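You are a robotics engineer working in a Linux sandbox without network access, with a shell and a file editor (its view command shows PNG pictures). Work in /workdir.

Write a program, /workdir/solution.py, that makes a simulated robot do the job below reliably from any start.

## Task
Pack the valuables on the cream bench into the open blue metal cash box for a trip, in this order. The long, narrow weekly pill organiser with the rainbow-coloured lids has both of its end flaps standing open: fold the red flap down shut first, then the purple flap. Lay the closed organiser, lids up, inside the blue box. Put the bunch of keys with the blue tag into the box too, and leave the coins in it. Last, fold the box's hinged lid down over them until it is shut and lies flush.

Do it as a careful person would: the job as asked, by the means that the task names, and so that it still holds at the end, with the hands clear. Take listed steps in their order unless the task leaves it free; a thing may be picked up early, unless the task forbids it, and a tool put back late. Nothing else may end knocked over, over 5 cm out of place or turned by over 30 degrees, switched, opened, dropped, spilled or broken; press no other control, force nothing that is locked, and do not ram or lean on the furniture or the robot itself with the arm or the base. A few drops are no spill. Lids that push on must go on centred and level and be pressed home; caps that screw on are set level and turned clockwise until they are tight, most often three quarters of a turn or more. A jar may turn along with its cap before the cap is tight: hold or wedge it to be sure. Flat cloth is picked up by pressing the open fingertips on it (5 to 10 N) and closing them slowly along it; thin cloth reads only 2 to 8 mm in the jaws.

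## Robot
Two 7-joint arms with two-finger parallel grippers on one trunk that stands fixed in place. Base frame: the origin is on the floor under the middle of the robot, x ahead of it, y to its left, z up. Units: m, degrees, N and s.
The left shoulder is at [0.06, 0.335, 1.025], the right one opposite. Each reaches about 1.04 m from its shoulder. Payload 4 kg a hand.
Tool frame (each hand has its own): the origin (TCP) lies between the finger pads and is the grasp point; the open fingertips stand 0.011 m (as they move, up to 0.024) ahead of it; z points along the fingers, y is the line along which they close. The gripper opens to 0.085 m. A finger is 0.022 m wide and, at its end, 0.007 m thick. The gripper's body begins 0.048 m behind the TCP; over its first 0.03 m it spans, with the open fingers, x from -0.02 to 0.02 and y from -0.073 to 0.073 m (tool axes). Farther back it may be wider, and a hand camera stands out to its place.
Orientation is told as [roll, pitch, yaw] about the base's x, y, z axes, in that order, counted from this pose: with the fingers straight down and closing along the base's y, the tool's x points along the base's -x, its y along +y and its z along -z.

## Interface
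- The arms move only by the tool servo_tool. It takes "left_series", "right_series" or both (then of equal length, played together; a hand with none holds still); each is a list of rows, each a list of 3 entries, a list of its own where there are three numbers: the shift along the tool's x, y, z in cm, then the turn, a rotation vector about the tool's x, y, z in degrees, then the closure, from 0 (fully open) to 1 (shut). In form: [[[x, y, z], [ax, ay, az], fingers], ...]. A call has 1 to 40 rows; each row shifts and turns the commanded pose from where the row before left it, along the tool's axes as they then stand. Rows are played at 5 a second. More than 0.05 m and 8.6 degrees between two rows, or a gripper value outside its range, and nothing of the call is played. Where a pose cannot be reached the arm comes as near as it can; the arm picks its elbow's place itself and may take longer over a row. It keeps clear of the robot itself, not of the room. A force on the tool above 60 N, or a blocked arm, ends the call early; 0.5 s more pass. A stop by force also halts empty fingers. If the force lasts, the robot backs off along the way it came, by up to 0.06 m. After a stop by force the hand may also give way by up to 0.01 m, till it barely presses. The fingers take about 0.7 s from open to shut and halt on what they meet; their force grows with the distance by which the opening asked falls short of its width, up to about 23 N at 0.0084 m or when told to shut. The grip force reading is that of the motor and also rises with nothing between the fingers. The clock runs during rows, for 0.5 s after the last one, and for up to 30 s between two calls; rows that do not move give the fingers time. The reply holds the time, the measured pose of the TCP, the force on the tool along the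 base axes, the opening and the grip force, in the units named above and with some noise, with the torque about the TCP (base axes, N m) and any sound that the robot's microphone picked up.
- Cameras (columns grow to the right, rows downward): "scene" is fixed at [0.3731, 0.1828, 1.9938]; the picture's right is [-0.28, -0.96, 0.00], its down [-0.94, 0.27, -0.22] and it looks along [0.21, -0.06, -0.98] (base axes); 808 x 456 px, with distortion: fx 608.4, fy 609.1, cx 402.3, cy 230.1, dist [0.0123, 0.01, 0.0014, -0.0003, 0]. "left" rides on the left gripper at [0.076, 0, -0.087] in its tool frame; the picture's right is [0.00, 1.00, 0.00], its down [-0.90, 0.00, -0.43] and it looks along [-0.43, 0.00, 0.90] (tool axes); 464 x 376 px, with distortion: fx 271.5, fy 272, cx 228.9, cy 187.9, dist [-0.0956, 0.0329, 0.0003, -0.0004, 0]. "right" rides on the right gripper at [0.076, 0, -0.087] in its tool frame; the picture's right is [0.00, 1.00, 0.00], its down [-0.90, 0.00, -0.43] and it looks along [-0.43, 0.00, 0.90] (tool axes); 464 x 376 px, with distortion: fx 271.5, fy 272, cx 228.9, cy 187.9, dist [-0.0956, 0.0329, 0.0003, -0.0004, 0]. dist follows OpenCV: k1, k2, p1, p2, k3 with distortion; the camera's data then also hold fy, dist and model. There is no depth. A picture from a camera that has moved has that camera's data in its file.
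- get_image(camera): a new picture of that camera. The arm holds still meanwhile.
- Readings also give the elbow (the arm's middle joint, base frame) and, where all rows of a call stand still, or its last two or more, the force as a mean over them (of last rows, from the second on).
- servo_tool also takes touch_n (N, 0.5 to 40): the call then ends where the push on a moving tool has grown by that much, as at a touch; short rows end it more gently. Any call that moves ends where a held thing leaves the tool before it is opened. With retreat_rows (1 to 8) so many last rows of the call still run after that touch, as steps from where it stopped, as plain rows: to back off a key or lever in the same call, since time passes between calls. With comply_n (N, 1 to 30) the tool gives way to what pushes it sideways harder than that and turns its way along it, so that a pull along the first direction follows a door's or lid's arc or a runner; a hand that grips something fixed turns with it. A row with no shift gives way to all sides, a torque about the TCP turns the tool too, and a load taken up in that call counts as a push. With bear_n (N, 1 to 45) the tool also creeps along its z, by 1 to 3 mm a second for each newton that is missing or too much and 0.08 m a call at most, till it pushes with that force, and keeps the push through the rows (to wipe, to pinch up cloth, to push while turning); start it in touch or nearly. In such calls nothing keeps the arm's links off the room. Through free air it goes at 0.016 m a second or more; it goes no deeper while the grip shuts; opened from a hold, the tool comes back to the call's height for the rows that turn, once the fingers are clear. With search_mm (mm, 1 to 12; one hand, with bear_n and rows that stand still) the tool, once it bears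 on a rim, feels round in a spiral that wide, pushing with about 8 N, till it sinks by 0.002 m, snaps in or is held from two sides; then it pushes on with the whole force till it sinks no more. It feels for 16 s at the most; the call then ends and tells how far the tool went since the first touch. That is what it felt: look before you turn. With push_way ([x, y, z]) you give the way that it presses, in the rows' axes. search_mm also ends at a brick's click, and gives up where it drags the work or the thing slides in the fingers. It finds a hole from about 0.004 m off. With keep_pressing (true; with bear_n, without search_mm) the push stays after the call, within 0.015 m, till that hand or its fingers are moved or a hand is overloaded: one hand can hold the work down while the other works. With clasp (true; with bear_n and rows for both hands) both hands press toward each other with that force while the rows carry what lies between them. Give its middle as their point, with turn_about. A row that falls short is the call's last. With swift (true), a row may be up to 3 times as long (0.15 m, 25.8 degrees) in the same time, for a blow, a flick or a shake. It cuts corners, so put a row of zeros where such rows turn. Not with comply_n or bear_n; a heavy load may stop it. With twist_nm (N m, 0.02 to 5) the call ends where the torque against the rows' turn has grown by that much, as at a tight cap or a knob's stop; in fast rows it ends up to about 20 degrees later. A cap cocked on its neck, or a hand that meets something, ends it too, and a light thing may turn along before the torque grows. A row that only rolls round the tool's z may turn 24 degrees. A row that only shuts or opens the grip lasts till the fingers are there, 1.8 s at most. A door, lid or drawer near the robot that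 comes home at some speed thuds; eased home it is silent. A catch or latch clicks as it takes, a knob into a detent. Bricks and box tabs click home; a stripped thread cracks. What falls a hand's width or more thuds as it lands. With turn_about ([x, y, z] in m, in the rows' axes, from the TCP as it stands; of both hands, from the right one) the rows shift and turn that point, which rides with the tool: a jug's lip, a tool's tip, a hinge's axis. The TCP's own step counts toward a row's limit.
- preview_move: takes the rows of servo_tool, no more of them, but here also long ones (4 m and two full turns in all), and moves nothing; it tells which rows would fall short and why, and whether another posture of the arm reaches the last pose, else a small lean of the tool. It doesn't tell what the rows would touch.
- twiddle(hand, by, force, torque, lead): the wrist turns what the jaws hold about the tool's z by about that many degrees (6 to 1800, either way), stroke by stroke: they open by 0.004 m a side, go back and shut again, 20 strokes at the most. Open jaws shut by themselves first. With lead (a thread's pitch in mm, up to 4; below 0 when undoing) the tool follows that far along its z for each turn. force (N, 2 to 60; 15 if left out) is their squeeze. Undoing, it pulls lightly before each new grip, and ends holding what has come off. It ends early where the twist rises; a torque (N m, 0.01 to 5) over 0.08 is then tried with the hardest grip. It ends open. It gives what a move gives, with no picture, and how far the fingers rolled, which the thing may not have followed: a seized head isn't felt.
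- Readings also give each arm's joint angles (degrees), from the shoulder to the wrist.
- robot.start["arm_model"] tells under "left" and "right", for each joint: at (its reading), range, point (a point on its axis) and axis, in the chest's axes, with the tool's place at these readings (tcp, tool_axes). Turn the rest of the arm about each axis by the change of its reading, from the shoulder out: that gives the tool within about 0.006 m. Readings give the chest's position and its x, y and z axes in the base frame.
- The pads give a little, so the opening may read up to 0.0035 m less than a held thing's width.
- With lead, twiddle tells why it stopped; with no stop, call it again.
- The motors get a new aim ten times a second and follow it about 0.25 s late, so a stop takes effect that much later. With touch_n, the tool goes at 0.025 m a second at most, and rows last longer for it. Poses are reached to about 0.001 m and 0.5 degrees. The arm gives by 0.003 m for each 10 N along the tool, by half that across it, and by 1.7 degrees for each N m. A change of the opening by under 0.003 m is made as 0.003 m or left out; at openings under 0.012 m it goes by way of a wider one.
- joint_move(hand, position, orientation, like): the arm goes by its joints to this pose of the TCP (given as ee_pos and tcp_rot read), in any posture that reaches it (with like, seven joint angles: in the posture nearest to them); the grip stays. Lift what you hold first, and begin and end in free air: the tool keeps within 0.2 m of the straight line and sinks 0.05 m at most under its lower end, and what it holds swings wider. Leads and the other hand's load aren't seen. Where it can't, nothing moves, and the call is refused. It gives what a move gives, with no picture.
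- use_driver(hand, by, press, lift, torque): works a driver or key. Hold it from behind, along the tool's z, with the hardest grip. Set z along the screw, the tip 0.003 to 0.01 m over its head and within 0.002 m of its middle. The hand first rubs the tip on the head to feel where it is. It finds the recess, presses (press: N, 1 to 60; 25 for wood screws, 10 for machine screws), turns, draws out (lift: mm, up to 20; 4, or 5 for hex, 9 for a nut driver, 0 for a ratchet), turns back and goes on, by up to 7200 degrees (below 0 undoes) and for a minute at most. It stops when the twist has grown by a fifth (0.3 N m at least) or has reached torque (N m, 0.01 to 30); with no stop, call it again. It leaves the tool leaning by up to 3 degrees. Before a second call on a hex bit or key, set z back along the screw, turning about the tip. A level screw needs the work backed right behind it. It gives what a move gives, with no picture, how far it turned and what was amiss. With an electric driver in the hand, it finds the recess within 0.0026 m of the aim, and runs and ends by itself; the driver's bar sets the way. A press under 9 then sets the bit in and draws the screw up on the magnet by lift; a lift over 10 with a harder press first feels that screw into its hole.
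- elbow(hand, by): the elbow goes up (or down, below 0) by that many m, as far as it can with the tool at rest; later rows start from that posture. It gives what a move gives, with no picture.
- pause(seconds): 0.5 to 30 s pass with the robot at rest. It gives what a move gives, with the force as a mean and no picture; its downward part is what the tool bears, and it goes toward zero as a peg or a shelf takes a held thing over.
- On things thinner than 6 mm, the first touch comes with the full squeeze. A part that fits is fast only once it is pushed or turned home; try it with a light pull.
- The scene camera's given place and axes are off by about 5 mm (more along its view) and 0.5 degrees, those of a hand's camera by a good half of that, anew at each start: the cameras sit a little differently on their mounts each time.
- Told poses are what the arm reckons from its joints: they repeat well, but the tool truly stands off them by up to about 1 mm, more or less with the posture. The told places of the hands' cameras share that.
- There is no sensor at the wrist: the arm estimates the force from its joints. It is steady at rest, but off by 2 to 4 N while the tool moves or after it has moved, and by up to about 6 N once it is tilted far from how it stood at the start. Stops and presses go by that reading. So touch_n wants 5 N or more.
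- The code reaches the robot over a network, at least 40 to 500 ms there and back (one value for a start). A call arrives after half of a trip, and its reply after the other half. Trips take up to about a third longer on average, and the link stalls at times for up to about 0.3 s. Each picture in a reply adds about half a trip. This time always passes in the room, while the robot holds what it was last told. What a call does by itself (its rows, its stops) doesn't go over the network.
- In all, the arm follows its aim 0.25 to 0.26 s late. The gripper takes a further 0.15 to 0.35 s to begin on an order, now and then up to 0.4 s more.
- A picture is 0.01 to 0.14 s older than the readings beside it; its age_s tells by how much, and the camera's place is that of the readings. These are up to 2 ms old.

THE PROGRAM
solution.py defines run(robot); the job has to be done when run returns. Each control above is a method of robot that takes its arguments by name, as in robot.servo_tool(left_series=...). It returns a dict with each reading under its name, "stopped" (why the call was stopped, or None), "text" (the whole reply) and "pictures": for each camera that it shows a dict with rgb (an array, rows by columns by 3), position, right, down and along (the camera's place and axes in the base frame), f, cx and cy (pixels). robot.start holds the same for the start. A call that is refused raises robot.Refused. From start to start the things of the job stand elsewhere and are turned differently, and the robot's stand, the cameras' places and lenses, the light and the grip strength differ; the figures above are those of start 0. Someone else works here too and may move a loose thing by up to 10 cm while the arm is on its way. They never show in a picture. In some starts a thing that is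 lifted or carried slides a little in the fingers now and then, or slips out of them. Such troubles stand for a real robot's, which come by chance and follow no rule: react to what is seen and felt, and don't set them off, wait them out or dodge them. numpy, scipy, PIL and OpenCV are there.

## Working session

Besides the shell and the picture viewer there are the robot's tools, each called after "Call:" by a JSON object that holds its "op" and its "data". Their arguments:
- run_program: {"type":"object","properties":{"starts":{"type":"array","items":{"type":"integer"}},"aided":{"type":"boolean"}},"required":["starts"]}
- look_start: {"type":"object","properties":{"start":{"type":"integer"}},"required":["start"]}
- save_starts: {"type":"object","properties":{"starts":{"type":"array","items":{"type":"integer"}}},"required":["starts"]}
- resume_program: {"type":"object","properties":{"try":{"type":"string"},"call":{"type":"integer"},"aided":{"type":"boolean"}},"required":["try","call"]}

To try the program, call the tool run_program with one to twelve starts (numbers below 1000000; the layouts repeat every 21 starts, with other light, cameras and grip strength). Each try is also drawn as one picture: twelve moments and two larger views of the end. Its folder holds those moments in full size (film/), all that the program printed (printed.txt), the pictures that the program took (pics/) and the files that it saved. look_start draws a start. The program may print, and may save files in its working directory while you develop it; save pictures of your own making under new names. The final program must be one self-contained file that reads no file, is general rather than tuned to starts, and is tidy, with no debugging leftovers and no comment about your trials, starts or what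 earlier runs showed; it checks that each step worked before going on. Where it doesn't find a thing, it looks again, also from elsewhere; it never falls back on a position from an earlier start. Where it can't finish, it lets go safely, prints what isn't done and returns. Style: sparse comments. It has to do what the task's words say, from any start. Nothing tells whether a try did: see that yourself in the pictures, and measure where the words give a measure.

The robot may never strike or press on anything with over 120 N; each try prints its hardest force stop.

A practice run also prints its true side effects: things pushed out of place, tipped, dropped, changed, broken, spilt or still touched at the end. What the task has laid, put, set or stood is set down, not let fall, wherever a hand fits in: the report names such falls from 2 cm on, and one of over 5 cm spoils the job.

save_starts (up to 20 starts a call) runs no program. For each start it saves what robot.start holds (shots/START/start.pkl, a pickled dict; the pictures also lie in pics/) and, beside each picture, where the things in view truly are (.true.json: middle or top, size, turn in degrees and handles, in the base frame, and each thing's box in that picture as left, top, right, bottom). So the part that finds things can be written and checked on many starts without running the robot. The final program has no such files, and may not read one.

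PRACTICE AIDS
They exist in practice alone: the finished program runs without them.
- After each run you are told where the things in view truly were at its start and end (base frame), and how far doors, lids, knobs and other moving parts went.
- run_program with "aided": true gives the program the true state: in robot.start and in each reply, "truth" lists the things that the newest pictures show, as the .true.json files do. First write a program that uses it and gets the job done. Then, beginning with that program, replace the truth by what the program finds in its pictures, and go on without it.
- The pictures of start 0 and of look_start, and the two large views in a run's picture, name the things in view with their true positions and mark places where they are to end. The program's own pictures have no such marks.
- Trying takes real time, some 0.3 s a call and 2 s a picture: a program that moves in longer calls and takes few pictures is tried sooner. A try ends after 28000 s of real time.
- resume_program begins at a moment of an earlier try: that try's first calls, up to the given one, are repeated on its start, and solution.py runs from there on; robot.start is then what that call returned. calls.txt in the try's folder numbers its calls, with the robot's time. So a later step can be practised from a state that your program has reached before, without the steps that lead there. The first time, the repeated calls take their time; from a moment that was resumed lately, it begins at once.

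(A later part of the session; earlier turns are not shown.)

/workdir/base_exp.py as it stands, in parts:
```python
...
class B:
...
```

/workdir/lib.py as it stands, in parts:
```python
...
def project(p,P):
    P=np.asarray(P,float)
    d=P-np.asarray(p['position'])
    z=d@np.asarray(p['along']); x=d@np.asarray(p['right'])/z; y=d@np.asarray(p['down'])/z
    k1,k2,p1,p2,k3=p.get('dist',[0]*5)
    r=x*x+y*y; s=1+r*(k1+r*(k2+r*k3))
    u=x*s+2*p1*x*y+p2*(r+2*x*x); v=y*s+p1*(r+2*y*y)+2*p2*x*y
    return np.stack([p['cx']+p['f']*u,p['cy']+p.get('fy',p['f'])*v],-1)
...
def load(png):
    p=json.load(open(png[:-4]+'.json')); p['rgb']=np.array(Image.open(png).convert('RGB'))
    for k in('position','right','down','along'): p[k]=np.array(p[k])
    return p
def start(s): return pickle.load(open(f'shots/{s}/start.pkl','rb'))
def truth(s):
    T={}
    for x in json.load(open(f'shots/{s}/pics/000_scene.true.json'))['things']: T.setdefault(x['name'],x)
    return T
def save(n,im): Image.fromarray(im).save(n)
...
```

```bash
mkdir -p /workdir/src; cd /workdir; cat > src/a_shapes.py <<'E'
"""Packs the pill organiser and the keys into the cash box and shuts the box."""
import itertools
from dataclasses import dataclass, replace

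import cv2
import numpy as np
from scipy import ndimage
from scipy.optimize import least_squares
from scipy.spatial.transform import Rotation

BENCH = 0.81
UP = np.array([0.0, 0.0, 1.0])
FINGERS_DOWN = np.diag([-1.0, 1.0, -1.0])

# Organiser frame: origin under its middle, x from the red to the purple end, hinges at +y.
CELL = 0.0297
FLAP_HINGE = np.array([0.0, 0.020, 0.025])
FLAP_OPEN = 110.0
LID_COLOURS = ("red", "orange", "yellow", "green", "teal", "sky", "purple")
ORGANISER_GRIP = 0.048

# Box frame: origin under its middle, x along its long side, hinge at +y.
BOX_HALF = np.array([0.125, 0.084])
BOX_RIM = 0.053
BOX_FLOOR = 0.004
COIN_TOP = 0.006
BOX_HINGE = np.array([0.0, 0.086, 0.054])
LID_DEPTH = 0.028
LID_OPEN = 105.0

# Keys frame: origin under the key heads, x from the ring to the blades.
KEY_HEADS = [(-0.013, 0.011), (0.0, 0.0215), (0.006, 0.019), (0.013, 0.007),
             (0.013, -0.007), (0.007, -0.018), (0.002, -0.0215), (-0.013, -0.012)]
KEY_PIVOT = np.array([-0.014, 0.0])
KEY_FAN = (-31.0, 0.0, 31.0)

# Hue, its spread and the least saturation.
COLOURS = {"red": (0, 14, 0.3), "orange": (27, 12, 0.35), "yellow": (50, 12, 0.33),
           "green": (122, 30, 0.2), "teal": (175, 20, 0.2), "sky": (209, 14, 0.3),
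           "purple": (275, 28, 0.17), "blue": (222, 22, 0.2)}


def turn(axis, degrees):
    axis = np.asarray(axis, float)
    return Rotation.from_rotvec(axis / np.linalg.norm(axis) * np.radians(degrees)).as_matrix()


def spin(degrees):
    c, s = np.cos(np.radians(degrees)), np.sin(np.radians(degrees))
    return np.array([[c, -s, 0.0], [s, c, 0.0], [0.0, 0.0, 1.0]])


def heading(vector):
    return float(np.degrees(np.arctan2(vector[1], vector[0])))


def wrap(degrees):
    return (degrees + 180.0) % 360.0 - 180.0


def angle_between(a, b):
    return float(np.degrees(np.arccos(np.clip((np.trace(a.T @ b) - 1) / 2, -1, 1))))


@dataclass(frozen=True)
class Frame:
    p: np.ndarray
    R: np.ndarray

    @staticmethod
    def flat(x, y, yaw, z=BENCH):
        return Frame(np.array([x, y, z], float), spin(yaw))

    def __call__(self, points):
        return np.asarray(points, float) @ self.R.T + self.p

    def __matmul__(self, other):
        return Frame(self(other.p), self.R @ other.R)

    def local(self, points):
        return (np.asarray(points, float) - self.p) @ self.R

    def inverse(self):
        return Frame(-self.p @ self.R, self.R.T)

    def shifted(self, by):
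        return Frame(self.p + by, self.R)

    def near(self, other, metres, degrees):
        return np.linalg.norm(self.p - other.p) < metres and angle_between(self.R, other.R) < degrees

    @property
    def yaw(self):
        return heading(self.R[:, 0])

    @property
    def tilt(self):
        return float(np.degrees(np.arccos(np.clip(self.R[2, 2], -1, 1))))


def hinged(pivot, degrees):
    """Frame of a lid that is opened about a hinge along x; the lid extends along its -y."""
    c, s = np.cos(np.radians(degrees)), np.sin(np.radians(degrees))
    return Frame(pivot, np.array([[1.0, 0.0, 0.0], [0.0, c, s], [0.0, -s, c]]))


def corners(xs, ys, zs):
    return np.array(list(itertools.product(xs, ys, zs)), float)


def rounded(levels, radius=0.008):
    """Vertices of the box's rounded outline at each (height, inset)."""
    points = []
    for (z, inset), a in itertools.product(levels, np.radians([0, 45, 90])):
        corner = BOX_HALF - radius + (radius - inset) * np.array([np.cos(a), np.sin(a)])
        points += [(sx * corner[0], sy * corner[1], z) for sx in (-1, 1) for sy in (-1, 1)]
    return np.array(points)


BASE_SHAPE = rounded([(0.0, 0.005), (0.006, 0.0), (BOX_RIM, 0.0)])
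LID_SHAPE = rounded([(0.0, 0.0), (LID_DEPTH - 0.010, 0.0), (LID_DEPTH - 0.002, 0.007)]) - [0, BOX_HINGE[1], 0]
FLAP_SHAPE = corners((-0.014, 0.014), (-0.048, 0.0), (-0.002, 0.0005))


def box_parts(lid_angle):
    return [("blue", BASE_SHAPE), ("blue", hinged(BOX_HINGE, lid_angle)(LID_SHAPE))]


def flap_frame(cell, degrees):
    return hinged(FLAP_HINGE + [(cell - 3) * CELL, 0, 0], degrees)


def organiser_parts(cells):
    return [(LID_COLOURS[i], flap_frame(i, 0.0)(FLAP_SHAPE)) for i in cells]


def tip_ahead(width):
    """How far the fingertips stand ahead of the TCP at this opening."""
    return np.sqrt(0.05715 ** 2 - (width / 2 - 0.0055) ** 2) - 0.0326


def finger_balls(width):
    tip, half = tip_ahead(width), width / 2
    balls = []
    for side in (-1, 1):
        for x in (-0.005, 0.005):
            balls.append((x, side * (half + 0.004), tip - 0.005, 0.0055))
            balls += [(x, side * (half + 0.007), tip - back, 0.007) for back in (0.013, 0.023, 0.033)]
        knuckle = np.array([side * (half + 0.018), tip - 0.054])
        root = np.array([side * (0.050 + 0.06 * width), -0.072 - 0.15 * width])
        balls += [(0.0, *(knuckle + t * (root - knuckle)), 0.016) for t in (0.0, 0.33, 0.67, 1.0)]
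        balls.append((0.0, side * (half + 0.006), tip - 0.047, 0.012))
    return np.array(balls + [(0.0, y, -0.07, 0.022) for y in (-0.02, 0.0, 0.02)])


WRIST_BALLS = np.array(
    [(0.0, 0.0, -back, 0.041) for back in (0.11, 0.14, 0.17, 0.20, 0.235, 0.27)]
    + [(0.0, 0.0, -0.31, 0.055), (0.083, 0.0, -0.098, 0.024), (0.055, 0.0, -0.112, 0.014)]
    + [(-0.04, 0.0, -back, 0.02) for back in (0.09, 0.113)]
    + [(0.06, y, -0.147, 0.025) for y in (-0.028, 0.0, 0.028)])


def hand_balls(width):
    """Balls (x, y, z, radius) in the tool frame that cover the hand, its camera and the wrist."""
    return np.vstack([finger_balls(width), WRIST_BALLS])
E
cat > src/b_see.py <<'E'


class Grid:
    """Square cells on the bench's plane; rows run along x, columns along y."""

    def __init__(self, low, high, cell):
        self.low, self.cell = np.array(low, float), cell
        self.x, self.y = np.meshgrid(*(np.arange(a, b, cell) for a, b in zip(low, high)), indexing="ij")

    @staticmethod
    def around(point, reach, cell):
        return Grid(point[:2] - reach, point[:2] + reach, cell)

    def points(self, z):
        return np.stack([self.x, self.y, np.full_like(self.x, z)], -1)

    def place(self, index):
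        return self.low + self.cell * np.asarray(index, float)


def work_area(cell):
    return Grid((0.42, -0.8), (1.0, 0.8), cell)


class View:
    """One picture with its camera; `seen` is 0 where the hand's own fingers hide the room."""

    def __init__(self, picture, tool=None, width=None):
        self.camera = picture
        self.rgb = np.asarray(picture["rgb"], np.float32) / 255
        self.eye = np.asarray(picture["position"], float)
        self.axes = np.array([picture[k] for k in ("right", "down", "along")], float)
        self.hsv = cv2.cvtColor(cv2.GaussianBlur(self.rgb, (0, 0), 0.6), cv2.COLOR_RGB2HSV)
        self.seen = np.ones(self.rgb.shape[:2], np.float32)
        self.tints = {}
        if tool is not None:
            balls = finger_balls(width)
            centres = tool(balls[:, :3])
            sizes = picture["f"] * (balls[:, 3] + 0.002) / ((centres - self.eye) @ self.axes[2])
            for (u, v), size in zip(self.project(centres), sizes):
                cv2.circle(self.seen, (int(u), int(v)), int(size), 0.0, -1)

    def project(self, points):
        local = (np.asarray(points, float) - self.eye) @ self.axes.T
        depth = np.maximum(local[..., 2], 1e-3)
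        x, y = np.clip(local[..., 0] / depth, -2, 2), np.clip(local[..., 1] / depth, -2, 2)
        k1, k2, p1, p2, k3 = self.camera.get("dist", np.zeros(5))
        r = x * x + y * y
        gain = np.maximum(1 + r * (k1 + r * (k2 + r * k3)), 0.6)
        u = x * gain + 2 * p1 * x * y + p2 * (r + 2 * x * x)
        v = y * gain + p1 * (r + 2 * y * y) + 2 * p2 * x * y
        c = self.camera
        return np.stack([c["cx"] + c["f"] * u, c["cy"] + c.get("fy", c["f"]) * v], -1)

    def on_level(self, pixel, z):
        c = self.camera
        ray = np.array([(pixel[0] - c["cx"]) / c["f"], (pixel[1] - c["cy"]) / c["f"], 1.0]) @ self.axes
        return self.eye + ray * (z - self.eye[2]) / ray[2]

    def pixels_per_metre(self, point):
        return self.camera["f"] / np.linalg.norm(point - self.eye)

    def tint(self, colour):
        if colour not in self.tints:
            hue, spread, least = COLOURS[colour]
            h, s, v = cv2.split(self.hsv)
            match = np.clip(1.4 * np.exp(-(wrap(h - hue) / spread) ** 2), 0, 1)
            self.tints[colour] = match * np.clip((s - least) / 0.2, 0, 1) * np.clip((v - 0.05) / 0.05, 0, 1)
        return self.tints[colour]

    @staticmethod
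    def sample(image, pixels):
        pixels = np.asarray(pixels, np.float32)
        rows = pixels if pixels.ndim == 3 else pixels[None]
        values = cv2.remap(image, rows[..., 0], rows[..., 1], cv2.INTER_LINEAR)
        return values if pixels.ndim == 3 else values[0]

    def read(self, image, points):
        return self.sample(image, self.project(points))

    def silhouette(self, frame, parts):
        mask = np.zeros(self.seen.shape, np.uint8)
        for _, shape in parts:
            hull = cv2.convexHull(self.project(frame(shape)).astype(np.float32))
            cv2.fillConvexPoly(mask, np.round(hull).astype(np.int32), 1)
        return mask

    def outline(self, vertices, count):
        """Points on the contour of a convex body as (first vertex, second vertex, share between them)."""
        rays = vertices - self.eye
        ahead = rays.mean(0) / np.linalg.norm(rays.mean(0))
        across = np.cross(self.axes[1], ahead)
        flat = np.stack([rays @ across, rays @ np.cross(ahead, across)], -1)
        flat /= np.maximum(rays @ ahead, 0.01)[:, None]
        first = cv2.convexHull(flat.astype(np.float32), returnPoints=False)[:, 0]
        second = np.roll(first, -1)
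        ends = np.concatenate([[0], np.cumsum(np.linalg.norm(flat[second] - flat[first], axis=1))])
        stops = (np.arange(count) + 0.5) / count * ends[-1]
        side = np.searchsorted(ends, stops) - 1
        return first[side], second[side], ((stops - ends[side]) / np.diff(ends)[side])[:, None]


def find_edges(view, frame, parts, reach, count):
    """Seeks the edge of each part's colour across its expected contour, `reach` metres either way."""
    found, sought = [], 0
    for index, (colour, shape) in enumerate(parts):
        vertices = frame(shape)
        first, second, share = view.outline(vertices, count)
        points = vertices[first] + share * (vertices[second] - vertices[first])
        pixels = view.project(points)
        along = view.project(points + 0.01 * (vertices[second] - vertices[first])) - pixels
        normals = np.stack([along[:, 1], -along[:, 0]], -1) / (np.linalg.norm(along, axis=1)[:, None] + 1e-9)
        span = int(np.clip(reach * view.pixels_per_metre(vertices.mean(0)), 2, 40)) + 2
        steps = np.arange(-span, span + 0.1, 0.5)
        lines = pixels[:, None] + steps[None, :, None] * normals[:, None]
        usable = view.sample(view.seen, lines).min(1) > 0.9
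        twins = [part for i, part in enumerate(parts) if i != index and part[0] == colour]
        if twins:
            covered = view.silhouette(frame, twins)
            usable &= view.sample(covered, pixels[:, None] + normals[:, None] * [[0], [2], [5]]).max(1) == 0
        profile = view.sample(view.tint(colour), lines)
        drop = (profile[:, :-8] + profile[:, 1:-7] + profile[:, 2:-6]
                - profile[:, 6:-2] - profile[:, 7:-1] - profile[:, 8:]) / 3
        steps = steps[4:-4]
        best = np.argmax(drop * (1 - 0.3 * (steps / span) ** 2), 1)
        weight = np.clip(drop, 0, None) ** 2 * (np.abs(steps - steps[best][:, None]) <= 2) + 1e-9
        targets = pixels + normals * ((weight @ steps) / weight.sum(1))[:, None]
        good = usable & (drop[np.arange(count), best] > 0.3)
        found.append((first[good], second[good], share[good], targets[good], normals[good]))
        sought += usable.sum()
    return found, sought


@dataclass(frozen=True)
class Sighting:
    frame: Frame
    quality: float
    lid: float = 0.0


LYING = (0.05, 0.05, 1e-5, 1e-4, 1e-4, 0.5, 1e-2)
PROPPED = (0.05, 0.05, 0.01, 0.2, 0.2, 0.5, 1e-2)
LID_FREE = LYING[:6] + (20.0,)


def fit(view, guess, parts_at, freedom, reaches, count):
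    """Fits pose and lid angle to the picture; `freedom` is the spread allowed to each of the seven."""
    def posed(values):
        change = values * freedom
        frame = Frame(guess.frame.p + change[:3], Rotation.from_rotvec(change[3:6]).as_matrix() @ guess.frame.R)
        return frame, guess.lid + change[6]

    def misses(values):
        frame, lid = posed(values)
        rows = []
        for (_, shape), (first, second, share, targets, normals) in zip(parts_at(lid), edges):
            points = frame(shape[first] + share * (shape[second] - shape[first]))
            rows.append(((view.project(points) - targets) * normals).sum(1))
        return np.concatenate(rows)

    values, scale = np.zeros(7), view.pixels_per_metre(guess.frame.p)
    for reach in reaches:
        frame, lid = posed(values)
        edges, sought = find_edges(view, frame, parts_at(lid), reach, count)
        if sum(len(e[0]) for e in edges) < 15:
            return replace(guess, quality=0.0)
        values = least_squares(lambda v: np.concatenate([misses(v), 0.7 * v]), values, loss="cauchy",
                               f_scale=max(0.7, 0.25 * reach * scale), max_nfev=15).x
    frame, lid = posed(values)
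    agreeing = np.sum(np.abs(misses(values)) < max(1.3, 0.0018 * scale))
    return Sighting(frame, float(agreeing / max(sought, 60)), lid)


def fit_organiser(view, frame, cells=range(1, 6), freedom=LYING):
    parts = organiser_parts(cells)
    return fit(view, Sighting(frame, 0.0), lambda _: parts, freedom, (0.012, 0.007, 0.004, 0.003), 28)


def fit_box(view, guess, freedom=LYING):
    return fit(view, guess, box_parts, freedom, (0.02, 0.012, 0.006, 0.004), 110)


def row_of_lids(view, z):
    """The likeliest place on one level for the five middle lids in their order of colours."""
    grid = work_area(0.003)
    pixels = view.project(grid.points(z))
    maps = [np.sqrt(cv2.blur(view.sample(view.tint(c), pixels), (9, 9)).clip(0)) for c in LID_COLOURS[1:6]]
    best = (0.0, None)
    for yaw in range(0, 360, 5):
        step = spin(yaw)[:2, 0] * CELL / grid.cell
        votes = np.sort([ndimage.shift(m, np.round((2 - i) * step), order=0) for i, m in enumerate(maps)], 0)
        score = (votes.sum(0) + votes[1] - votes[4]) / 5
        index = np.unravel_index(np.argmax(score), score.shape)
        if score[index] > best[0]:
            centre = grid.place(index) + 0.004 * spin(yaw)[:2, 1]
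            best = (float(score[index]), Frame.flat(*centre, yaw, z - FLAP_HINGE[2]))
    return best


def find_organiser(view, floor=BENCH):
    score, frame = row_of_lids(view, floor + FLAP_HINGE[2])
    if score < 0.35:
        return None
    sighting = fit_organiser(view, frame)
    return sighting if sighting.quality > 0.4 else None


def find_box(view):
    blue = ((view.tint("blue") > 0.5) & (view.seen > 0)).astype(np.uint8)
    count, labels, stats, centres = cv2.connectedComponentsWithStats(
        cv2.morphologyEx(blue, cv2.MORPH_CLOSE, np.ones((7, 7), np.uint8)))
    guesses = []
    for label in range(1, count):
        middle = view.on_level(centres[label], BENCH + 0.07)
        area = stats[label, cv2.CC_STAT_AREA] / view.pixels_per_metre(middle) ** 2
        if area < 0.015 or not (0.35 < middle[0] < 1.0 and abs(middle[1]) < 0.8):
            continue
        blob = ndimage.binary_fill_holes(labels == label)
        for lid, yaw in itertools.product((LID_OPEN, 0.0), range(0, 360, 10)):
            frame, parts = Frame.flat(*middle[:2], yaw), box_parts(lid)
            for _ in range(2):
                m = cv2.moments(view.silhouette(frame, parts), True)
                drawn = np.array([m["m10"], m["m01"]]) / max(m["m00"], 1)
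                frame = frame.shifted(middle - view.on_level(drawn, BENCH + 0.07))
            mask = view.silhouette(frame, parts) * view.seen > 0
            guesses.append(Sighting(frame, (mask & blob).sum() / (mask | blob).sum(), lid))
    guesses.sort(key=lambda g: -g.quality)
    best = max((fit_box(view, g) for g in guesses[:5]), key=lambda s: s.quality, default=None)
    return best if best and best.quality > 0.5 else None


def keys_pattern(yaw, cell):
    size, fine = 2 * int(0.052 / cell) + 1, 4
    image = np.zeros((size * fine, size * fine), np.float32)

    def spots(points):
        turned = np.asarray(points) @ spin(yaw)[:2, :2].T
        return np.round(turned[:, ::-1] / cell * fine + (size * fine - 1) / 2).astype(np.int32)

    ring = KEY_PIVOT + 0.0125 * np.array([spin(a)[:2, 0] for a in range(0, 360, 20)])
    cv2.polylines(image, [spots(ring)], True, 0.5, max(1, int(0.002 / cell * fine)))
    for angle in KEY_FAN:
        blade = np.array([(0.025, -0.004), (0.054, -0.0035), (0.054, 0.0035), (0.025, 0.004)])
        cv2.fillPoly(image, [spots(KEY_PIVOT + blade @ spin(angle)[:2, :2].T)], 0.7)
    cv2.fillPoly(image, [spots(KEY_HEADS)], 1.0)
    return cv2.resize(image, (size, size), interpolation=cv2.INTER_AREA)


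def match_keys(marks, known, grid, yaws, floor, count):
    """The best places for the keys' pattern in a top view of marks, by weighted correlation."""
    def gather(image, kernel):
        return cv2.filter2D(image, -1, kernel, borderType=cv2.BORDER_CONSTANT)

    blur, scores = 0.0012 / grid.cell, []
    marks = cv2.GaussianBlur(marks, (0, 0), blur)
    for yaw in yaws:
        pattern = cv2.GaussianBlur(keys_pattern(yaw, grid.cell), (0, 0), blur)
        near = (ndimage.distance_transform_edt(pattern < 0.2) * grid.cell < 0.014).astype(np.float32)
        n = gather(known, near) + 1e-3
        m, t = gather(known * marks, near), gather(known, pattern)
        shared = gather(known * marks, pattern) - m * t / n
        spread = ((gather(known * marks ** 2, near) - m * m / n + 0.01 * n)
                  * (gather(known, pattern ** 2) - t * t / n).clip(1e-3))
        scores.append(shared / np.sqrt(spread.clip(1e-6)) * np.clip((t / pattern.sum() - 0.4) / 0.4, 0, 1))
    which, score, found = np.argmax(scores, 0), np.max(scores, 0), []
    for _ in range(count):
        index = np.unravel_index(np.argmax(score), score.shape)
        x, y = grid.place(index)
        found.append(Sighting(Frame.flat(x, y, yaws[which[index]], floor), float(score[index])))
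        score[np.hypot(grid.x - x, grid.y - y) < 0.06] = -1
    return found


def keys_on_bench(view, grid, hidden, yaws, count):
    pixels = view.project(grid.points(BENCH + 0.004))
    top = view.sample(view.rgb, pixels)
    known = (view.sample(view.seen * (1 - hidden), pixels) > 0.9).astype(np.float32)
    small = cv2.resize(top, None, fx=grid.cell / 0.005, fy=grid.cell / 0.005, interpolation=cv2.INTER_AREA)
    ground = cv2.morphologyEx(cv2.medianBlur(small, 3), cv2.MORPH_CLOSE, np.ones((11, 11), np.uint8))
    ratio = top / (cv2.resize(ground, top.shape[1::-1]) + 0.02)
    hue, saturation, _ = cv2.split(cv2.cvtColor(top, cv2.COLOR_RGB2HSV))
    gaudy = np.clip((saturation - 0.45) / 0.15, 0, 1) * (np.abs(wrap(hue - 40)) > 18) * (np.abs(hue - 225) > 30)
    marks = np.clip((1 - ratio.min(2) - 0.1) / 0.45, 0, 1) * (1 - gaudy)
    return match_keys(marks.astype(np.float32), known, grid, yaws, BENCH, count)


def box_mask(view, box):
    if box is None:
        return np.zeros(view.seen.shape, np.float32)
    mask = view.silhouette(box.frame, box_parts(box.lid))
    margin = 2 * int(0.004 * view.pixels_per_metre(box.frame.p)) + 3
    return cv2.dilate(mask, np.ones((margin, margin), np.uint8)).astype(np.float32)


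def search_keys(view, box):
    return keys_on_bench(view, work_area(0.0025), box_mask(view, box), np.arange(0, 360, 15), 3)


def find_keys(view, box, near):
    hidden = box_mask(view, box)
    rough = keys_on_bench(view, Grid.around(near, 0.17, 0.002), hidden, np.arange(0, 360, 10), 1)[0].frame
    fine = keys_on_bench(view, Grid.around(rough.p, 0.07, 0.0007), hidden, rough.yaw + np.arange(-10, 11, 2), 1)[0]
    return fine if fine.quality > 0.6 else None
E
cat > t_scene.py <<'E'
import sys,time
exec(open('src/a_shapes.py').read()+open('src/b_see.py').read())
import lib
def err(f,c,yaw,off=(0,0)):
    d=f.p[:2]-np.array(c[:2])-spin(yaw)[:2,:2]@off
    return '%5.1f %5.1f %5.1f'%(*(d*1000),wrap(f.yaw-yaw))
for s in (map(int,sys.argv[1:]) if sys.argv[1:] else range(41)):
    v=View(lib.start(s)['pictures']['scene']);T=lib.truth(s)
    t0=time.time();o=find_organiser(v);t1=time.time();b=find_box(v);t2=time.time();k=search_keys(v,b);t3=time.time()
    O=T['weekly pill box'];B=T['cash box'];K=T['bunch of keys']
    print('%2d'%s,'O',o and err(o.frame,O['centre'],O['yaw'])+' %.2f'%o.quality,'| B',b and err(b.frame,B['top'],B['yaw'])+' %.2f'%b.quality,'| K',err(k[0].frame,K['centre'],K['yaw'],(-.008,.005)),'%.2f %.2f'%(k[0].quality,k[1].quality))
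print('%.1f %.1f %.1f'%(t1-t0,t2-t1,t3-t2))
E
python3 t_scene.py
```

```text
 0 O  10.8  -8.5  -0.6 1.00 | B   6.3 -18.9   0.3 0.60 | K  -2.8  -2.7   6.0 0.78 0.71
 1 O  -5.3  -1.9   0.1 1.00 | B  -2.0  -1.6  -0.3 0.86 | K  -6.2  -4.8   5.0 0.83 0.70
 2 O  -4.4   6.8   0.4 1.00 | B  -3.2   2.7   0.3 1.00 | K  -1.6   5.9  -5.0 0.82 0.81
 3 O   5.5   4.2   1.1 0.98 | B  10.4 -10.7   2.2 0.73 | K  11.9   1.0  -6.0 0.77 0.67
 4 O   3.9   1.1  -0.2 1.00 | B   4.8  -1.7  -0.5 0.68 | K  -1.5   4.7   1.0 0.86 0.77
 5 O  -1.0 -14.4  -0.5 0.99 | B  -4.3  -9.4  -0.9 0.71 | K  -2.4 -15.3  -1.0 0.81 0.76
 6 O -11.4   1.7   0.0 1.00 | B -10.4   0.3  -0.5 1.00 | K -12.4   0.8   0.0 0.86 0.69
 7 O  -3.7  12.7  -0.2 1.00 | B  -8.6  10.9  -0.2 0.78 | K  -1.4   9.9  -3.0 0.88 0.82
 8 O -13.9   7.8  -0.1 1.00 | B -17.0   6.7   0.2 0.97 | K  80.1 1087.9  44.0 0.82 0.82
 9 O   8.6   8.7  -0.3 1.00 | B   5.3   7.2  -0.2 1.00 | K   6.7   4.8  -2.0 0.84 0.70
10 O  -7.3   6.7   0.6 1.00 | B  -6.3   5.0   0.5 0.99 | K  -4.6  -1.8   6.0 0.81 0.76
11 O  -9.0  -9.9   0.6 0.96 | B  -8.1  -5.6  -1.0 0.69 | K   2.6 -11.6   1.0 0.91 0.82
12 O -13.8   1.7   0.1 1.00 | B -11.9   0.1  -0.0 0.99 | K -12.9   5.2   2.0 0.85 0.69
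13 O   2.6 -16.1  -1.0 1.00 | B  -3.8 -14.3  -1.1 0.59 | K   0.8 -16.5   4.0 0.83 0.71
14 O   1.9 -12.3   0.3 1.00 | B   2.1 -11.6   0.8 0.76 | K   7.9  -7.4  -2.0 0.80 0.77
15 O  -6.5  -7.7   0.3 0.99 | B  -5.7  -5.1   0.0 0.78 | K   2.1  -9.7   4.0 0.84 0.71
16 O   3.5   8.9   0.1 1.00 | B   3.6   6.1  -0.1 1.00 | K   2.9   7.1  -3.0 0.83 0.82
17 O  -8.8   3.8   0.6 1.00 | B  -5.3   3.7   0.8 0.94 | K  -8.9   3.9  -2.0 0.82 0.72
18 O   2.7  -6.5   0.0 1.00 | B   2.0 -10.6   0.3 0.99 | K   3.5 -12.2  -5.0 0.77 0.66
19 O  -4.4 -13.3  -0.3 0.99 | B None | K  -2.6  -8.2  -4.0 0.87 0.68
20 O  -3.5  13.7  -0.1 0.99 | B  -4.9   9.8  -0.4 0.99 | K  -3.9   1.3   9.0 0.78 0.76
21 O  -3.6 -14.1  -0.2 1.00 | B  -4.9 -22.1  -0.2 0.76 | K -10.3 -17.7   6.0 0.81 0.72
22 O  -7.1  -9.1   0.1 0.99 | B  -6.4  -5.6   0.2 0.89 | K -11.2 -12.3   5.0 0.80 0.64
23 O  -1.1  -3.8   0.3 1.00 | B  -3.4  -5.9  -0.2 1.00 | K  -1.6  -6.6  -5.0 0.81 0.78
24 O  -9.7  20.9   0.1 0.99 | B  -9.9  13.6  -0.1 0.99 | K -13.1   8.5  -6.0 0.79 0.69
25 O -17.8  11.7   0.3 1.00 | B -12.1   8.8  -0.4 0.94 | K -14.0  12.2   1.0 0.86 0.83
26 O  -5.6  10.2  -0.4 0.99 | B  -6.0  11.9  -0.5 0.77 | K  -4.9   7.2  -1.0 0.82 0.76
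27 O  17.0   3.8  -0.1 0.99 | B  11.7  13.5  -2.9 0.64 | K  15.1   8.3   0.0 0.79 0.69
28 O  -5.7  -4.3  -0.3 1.00 | B -12.0  -3.0   0.3 0.69 | K  -1.4  -2.6  -3.0 0.81 0.72
29 O   6.9   6.0   0.0 1.00 | B   5.0   4.9  -0.3 0.97 | K   7.6  -2.1  -1.0 0.88 0.83
30 O  -7.2  -2.4  -1.0 1.00 | B -13.1   3.2  -1.3 0.91 | K -13.3  -0.2  -2.0 0.81 0.76
31 O  10.1   2.7  -0.2 1.00 | B   7.2  -3.4   0.2 1.00 | K   7.9  -9.3   6.0 0.78 0.71
32 O  -9.6  -2.4  -0.5 1.00 | B -12.5   0.8   0.1 0.80 | K  -4.9  -1.6   1.0 0.84 0.73
33 O  -9.7   8.0  -0.3 1.00 | B  -8.0  -0.1   2.5 0.59 | K -10.4  17.7   2.0 0.85 0.72
34 O   1.5  -9.5  -0.5 1.00 | B   1.4  -9.8   0.1 0.74 | K   5.8 -16.5   4.0 0.84 0.65
35 O   3.2  11.7   0.2 1.00 | B   2.9   2.6  -0.1 0.69 | K   5.4  20.1  -2.0 0.81 0.69
36 O  -8.4  -5.6  -0.1 1.00 | B  -8.7  -4.9  -0.1 0.99 | K  -2.9  -9.7   4.0 0.86 0.74
37 O  -0.2 -14.9  -0.2 1.00 | B  -1.4 -12.5  -0.3 0.92 | K  -4.6 -10.4  -3.0 0.87 0.78
38 O   2.2   5.0  -0.2 0.99 | B  -0.0   6.2   0.3 1.00 | K  -1.4   6.4  -2.0 0.80 0.71
39 O  -4.7  -3.9  -0.0 0.98 | B  -5.8  -8.6   0.3 0.97 | K  -4.0 -12.2  -5.0 0.77 0.70
40 O  -0.7   8.5  -0.4 1.00 | B  -6.5   7.6  -0.5 0.64 | K  -2.6  19.3  -4.0 0.81 0.74
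1.3 0.9 6.5
```

```bash
cd /workdir; cat > t_ov.py <<'E'
exec(open('src/a_shapes.py').read()+open('src/b_see.py').read())
import lib,glob
def ov(v,f,parts,size=420,crop=True):
    uv=np.vstack([v.project(f(s)) for _,s in parts]); lo=uv.min(0)-10; hi=uv.max(0)+10; k=size/max(hi-lo)
    M=np.array([[k,0,-lo[0]*k],[0,k,-lo[1]*k]])
    im=cv2.warpAffine((v.rgb*255).astype(np.uint8),M,(size,size),flags=cv2.INTER_CUBIC)
    for _,s in parts:
        V=f(s);a,b,t=v.outline(V,120)
        for u in v.project(V[a]+t*(V[b]-V[a])): cv2.circle(im,tuple(int(x) for x in np.round((u-lo)*k)),1,(255,0,0),-1)
    return im
if __name__=='__main__':
    ims=[]
    for s in (19,0,13,33,40):
        v=View(lib.start(s)['pictures']['scene']);B=lib.truth(s)['cash box']
        b=fit_box(v,Sighting(Frame.flat(*B['top'][:2],B['yaw']),0,105.)); print(s,b.quality)
        ims.append(ov(v,b.frame,box_parts(105)))
    fs=sorted(glob.glob('runs/008_start12/pics/*left.png'))[1:]
    for f,x in (('runs/004_start5/pics/027_right.png',(0.62,-0.113,-91,105)),(fs[3],(0.654,-0.113,-95,105)),(fs[-1],(0.654,-0.113,-95,0))):
        v=View(lib.load(f)); b=fit_box(v,Sighting(Frame.flat(*x[:3]),0,x[3])); print(b.quality,b.frame.p,b.frame.yaw)
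        ims.append(ov(v,b.frame,box_parts(x[3])))
    lib.save('v/a.png',lib.grid(ims,4))
E
python3 t_ov.py
```

```text
19 0.49019607843137253
0 0.5576923076923077
13 0.581081081081081
33 0.5947712418300654
40 0.6357615894039735
0.475 [ 0.61960754 -0.1118635   0.80999868] -91.14523696130979
0.6741573033707865 [ 0.65603067 -0.12143938  0.80999884] -93.78702877658635
0.5254237288135594 [ 0.6527361  -0.11963036  0.80999875] -95.44144920016554
```

View /workdir/v/a.png

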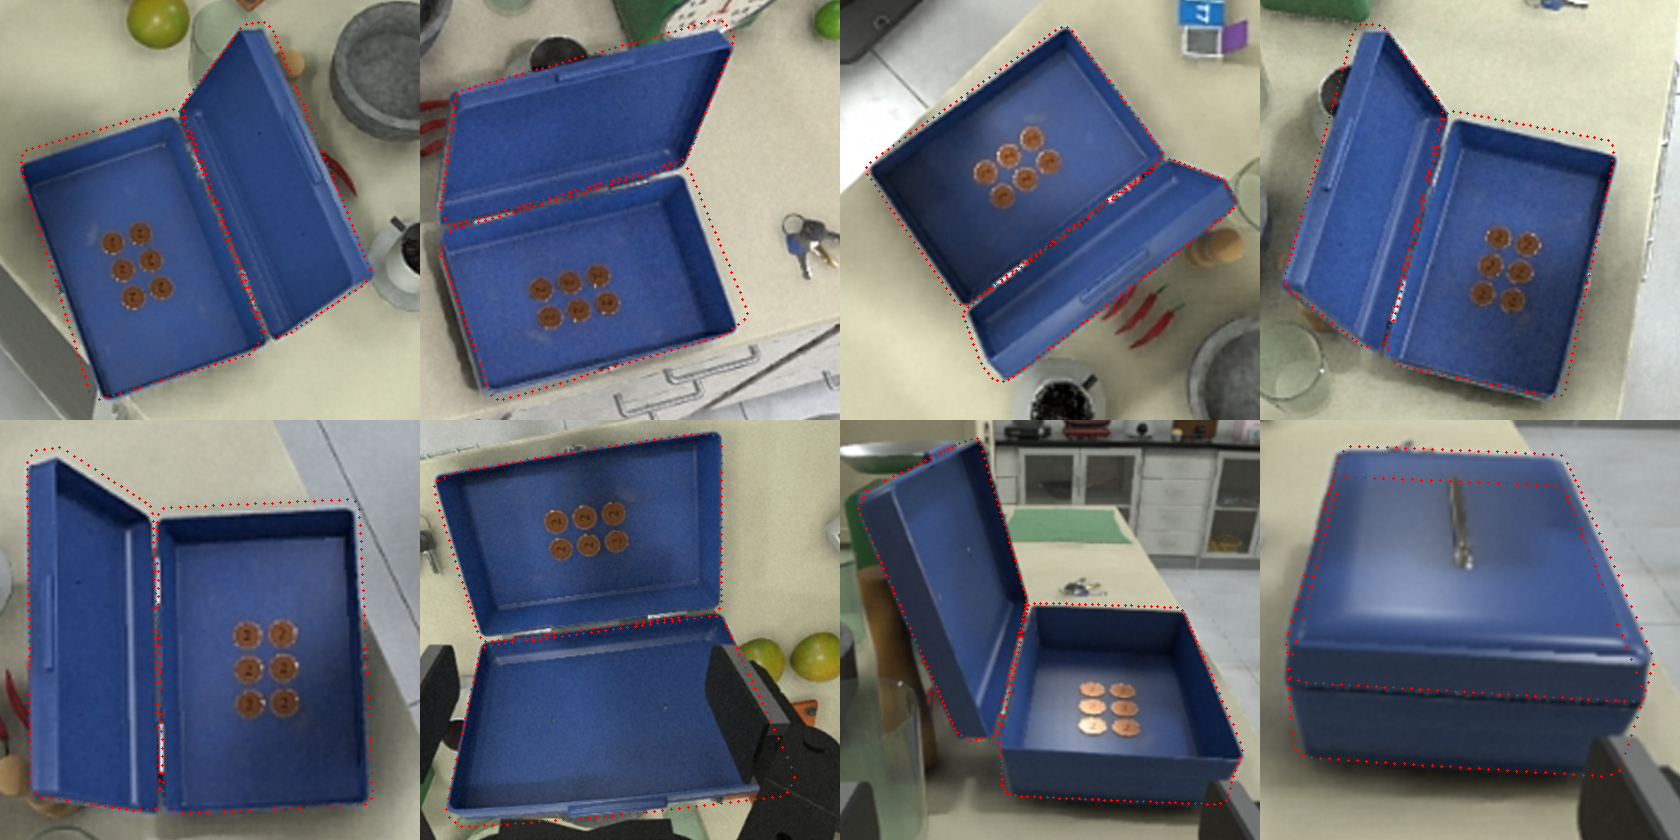

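```bash
cd /workdir; cat > t_dim.py <<'E'
exec(open('src/a_shapes.py').read()+open('src/b_see.py').read())
import lib,glob
def parts(q,lid=105.):
    global BOX_HALF
    BOX_HALF=np.array(q[:2]); base=rounded([(0,0.005),(0.006,0),(q[2],0)])
    BOX_HALF=np.array(q[3:5]); L=rounded([(0,0),(q[5]-0.008,0),(q[5],0.007)])-[0,0.086,0]
    return [('blue',base),('blue',hinged(np.array([0,q[6],q[7]]),lid)(L))]
items=[]
for s in range(41):
    d=lib.start(s);B=lib.truth(s)['cash box'];f=Frame.flat(*B['top'][:2],B['yaw'])
    items.append((View(d['pictures']['scene']),f,'s'))
    tool=Frame(np.array(d['right_ee_pos']),Rotation.from_euler('xyz',d['right_tcp_rot'],degrees=True).as_matrix()@FINGERS_DOWN)
    items.append((View(d['pictures']['right'],tool,0.085),f,'h'))
for kind in 'sh':
  q=np.array([.125,.084,.053,.125,.084,.026,.086,.054])
  for it in range(3):
    rows=[];Q=[];dz=[]
    for v,f,k in items:
        if k!=kind: continue
        P=parts(q)
        b=fit(v,Sighting(f,0,105.),lambda l:P,(0.05,0.05,0.01 if k=='s' else 0.003,1e-4,1e-4,.5,1e-2),(0.02,0.012,0.006,0.004),110)
        if b.quality<0.3: continue
        Q.append(b.quality);dz.append(b.frame.p-f.p)
        e,_=find_edges(v,b.frame,P,0.005,110); rows.append((v,b.frame,e))
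    def res(q):
        P=parts(q);o=[]
        for v,f,e in rows:
            for (_,sh),(a,b,t,tg,n) in zip(P,e): o.append(((v.project(f(sh[a]+t*(sh[b]-sh[a])))-tg)*n).sum(1))
        return np.concatenate(o)
    print(kind,len(Q),'q',np.round(np.percentile(Q,[0,10,50]),2),'d mean',np.round(np.mean(dz,0)*1e3,1),'sd',np.round(np.std(dz,0)*1e3,1))
    q=least_squares(res,q,loss='cauchy',x_scale=0.001).x; print(np.round(q,4))
E
python3 t_dim.py
```

```text
s 41 q [0.76 0.9  0.99] d mean [ -2.4  -0.8 -17.7] sd [ 7.8 10.5 11.8]
[0.1249 0.0845 0.0511 0.1248 0.0838 0.0248 0.0872 0.0545]
s 41 q [0.77 0.91 0.99] d mean [ -2.4  -0.9 -17.7] sd [ 7.9 10.7 11.9]
[0.125  0.0846 0.0498 0.1249 0.0843 0.0243 0.0876 0.0537]
s 41 q [0.76 0.91 0.99] d mean [ -2.4  -0.9 -17.6] sd [ 7.9 10.8 11.9]
[0.1252 0.0847 0.0486 0.125  0.0846 0.0241 0.0878 0.0528]
h 41 q [0.58 0.71 0.88] d mean [ 9.8 -0.6 -8.4] sd [6.1 3.4 7. ]
[0.1247 0.084  0.0529 0.1254 0.0842 0.0256 0.0862 0.054 ]
h 41 q [0.56 0.73 0.88] d mean [ 9.5 -0.5 -7.8] sd [6.  3.2 6.9]
[0.1245 0.084  0.0528 0.1256 0.0844 0.0254 0.0863 0.0539]
h 41 q [0.56 0.75 0.89] d mean [ 9.  -0.5 -7.1] sd [5.9 3.2 6.8]
[0.1244 0.084  0.0526 0.1257 0.0844 0.0252 0.0864 0.054 ]
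```

```bash
cd /workdir; python3 - <<'E'
s=open('src/b_see.py').read()
old=s[s.index("        weight = np.clip(drop, 0, None) ** 2"):s.index("        targets = pixels + normals")]
new='''        colours = view.sample(view.rgb, lines)
        change = np.linalg.norm(colours[:, 5:-3] - colours[:, 3:-5], axis=2)
        weight = change ** 2 * (np.abs(steps - steps[best][:, None] - 0.5) <= 2) + 1e-9
'''
s=s.replace(old,new)
s=s.replace('''LID_FREE = LYING[:6] + (20.0,)
''','''FROM_AFAR = (0.05, 0.05, 0.01, 1e-4, 1e-4, 0.5, 1e-2)
''')
s=s.replace('''def fit_box(view, guess, freedom=LYING):
    return fit(view, guess, box_parts, freedom, (0.02, 0.012, 0.006, 0.004), 110)
''','''def fit_box(view, guess, lid_freedom=0.01):
    """The height is left a little free to take up the camera's own error, then put back on the bench."""
    slack = 0.008 * np.linalg.norm(guess.frame.p - view.eye)
    freedom = (0.05, 0.05, slack, 1e-4, 1e-4, 0.5, lid_freedom)
    box = fit(view, guess, box_parts, freedom, (0.02, 0.012, 0.006, 0.004), 110)
    return replace(box, frame=Frame.flat(*box.frame.p[:2], box.frame.yaw))
''').replace("FROM_AFAR = (0.05, 0.05, 0.01, 1e-4, 1e-4, 0.5, 1e-2)\n","")
open('src/b_see.py','w').write(s)
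E
python3 t_dim.py | sed -n '1,2p;7,8p'
cat > t_map.py <<'E'
exec(open('src/a_shapes.py').read()+open('src/b_see.py').read())
import lib
ims=[]
for s in range(0,41,2):
    v=View(lib.start(s)['pictures']['scene']);T=lib.truth(s)
    O=T['weekly pill box'];o=Frame.flat(*O['centre'][:2],O['yaw'])
    g=work_area(0.004); top=v.read(v.rgb,g.points(BENCH))
    ring=corners(np.linspace(-0.1,0.1,15),(-0.055,-0.045,0.055,0.065),(0,))
    ref=np.median(v.read(v.rgb,o(ring)),0)
    L=np.log(cv2.GaussianBlur(top,(0,0),1)+0.03)-np.log(ref+0.03)
    lum=L.mean(2); ch=L-lum[...,None]
    yb=(ch[...,0]+ch[...,1])/2-ch[...,2]; rg=ch[...,0]-ch[...,1]
    bare=(yb>-0.07)&(yb<0.07-0.25*np.minimum(lum,0))&(np.abs(rg)<0.035)&(lum>-0.5)
    im=(top*255).astype(np.uint8); im[~bare]=(im[~bare]*0.5+[120,0,120]).astype(np.uint8)
    ims.append(np.ascontiguousarray(im[::-1,::-1]))
lib.save('v/a.png',lib.grid(ims,3))
E
python3 t_map.py
```

```text
s 41 q [0.75 0.92 1.  ] d mean [-2.5 -0.8 -9.7] sd [7.4 8.8 9.9]
[0.1248 0.0842 0.0523 0.1251 0.0841 0.0257 0.0864 0.0535]
h 41 q [0.61 0.75 0.9 ] d mean [ 5.9 -0.8 -5. ] sd [5.1 3.1 5.5]
[0.1248 0.0839 0.0529 0.1253 0.0842 0.0261 0.0858 0.0539]
```

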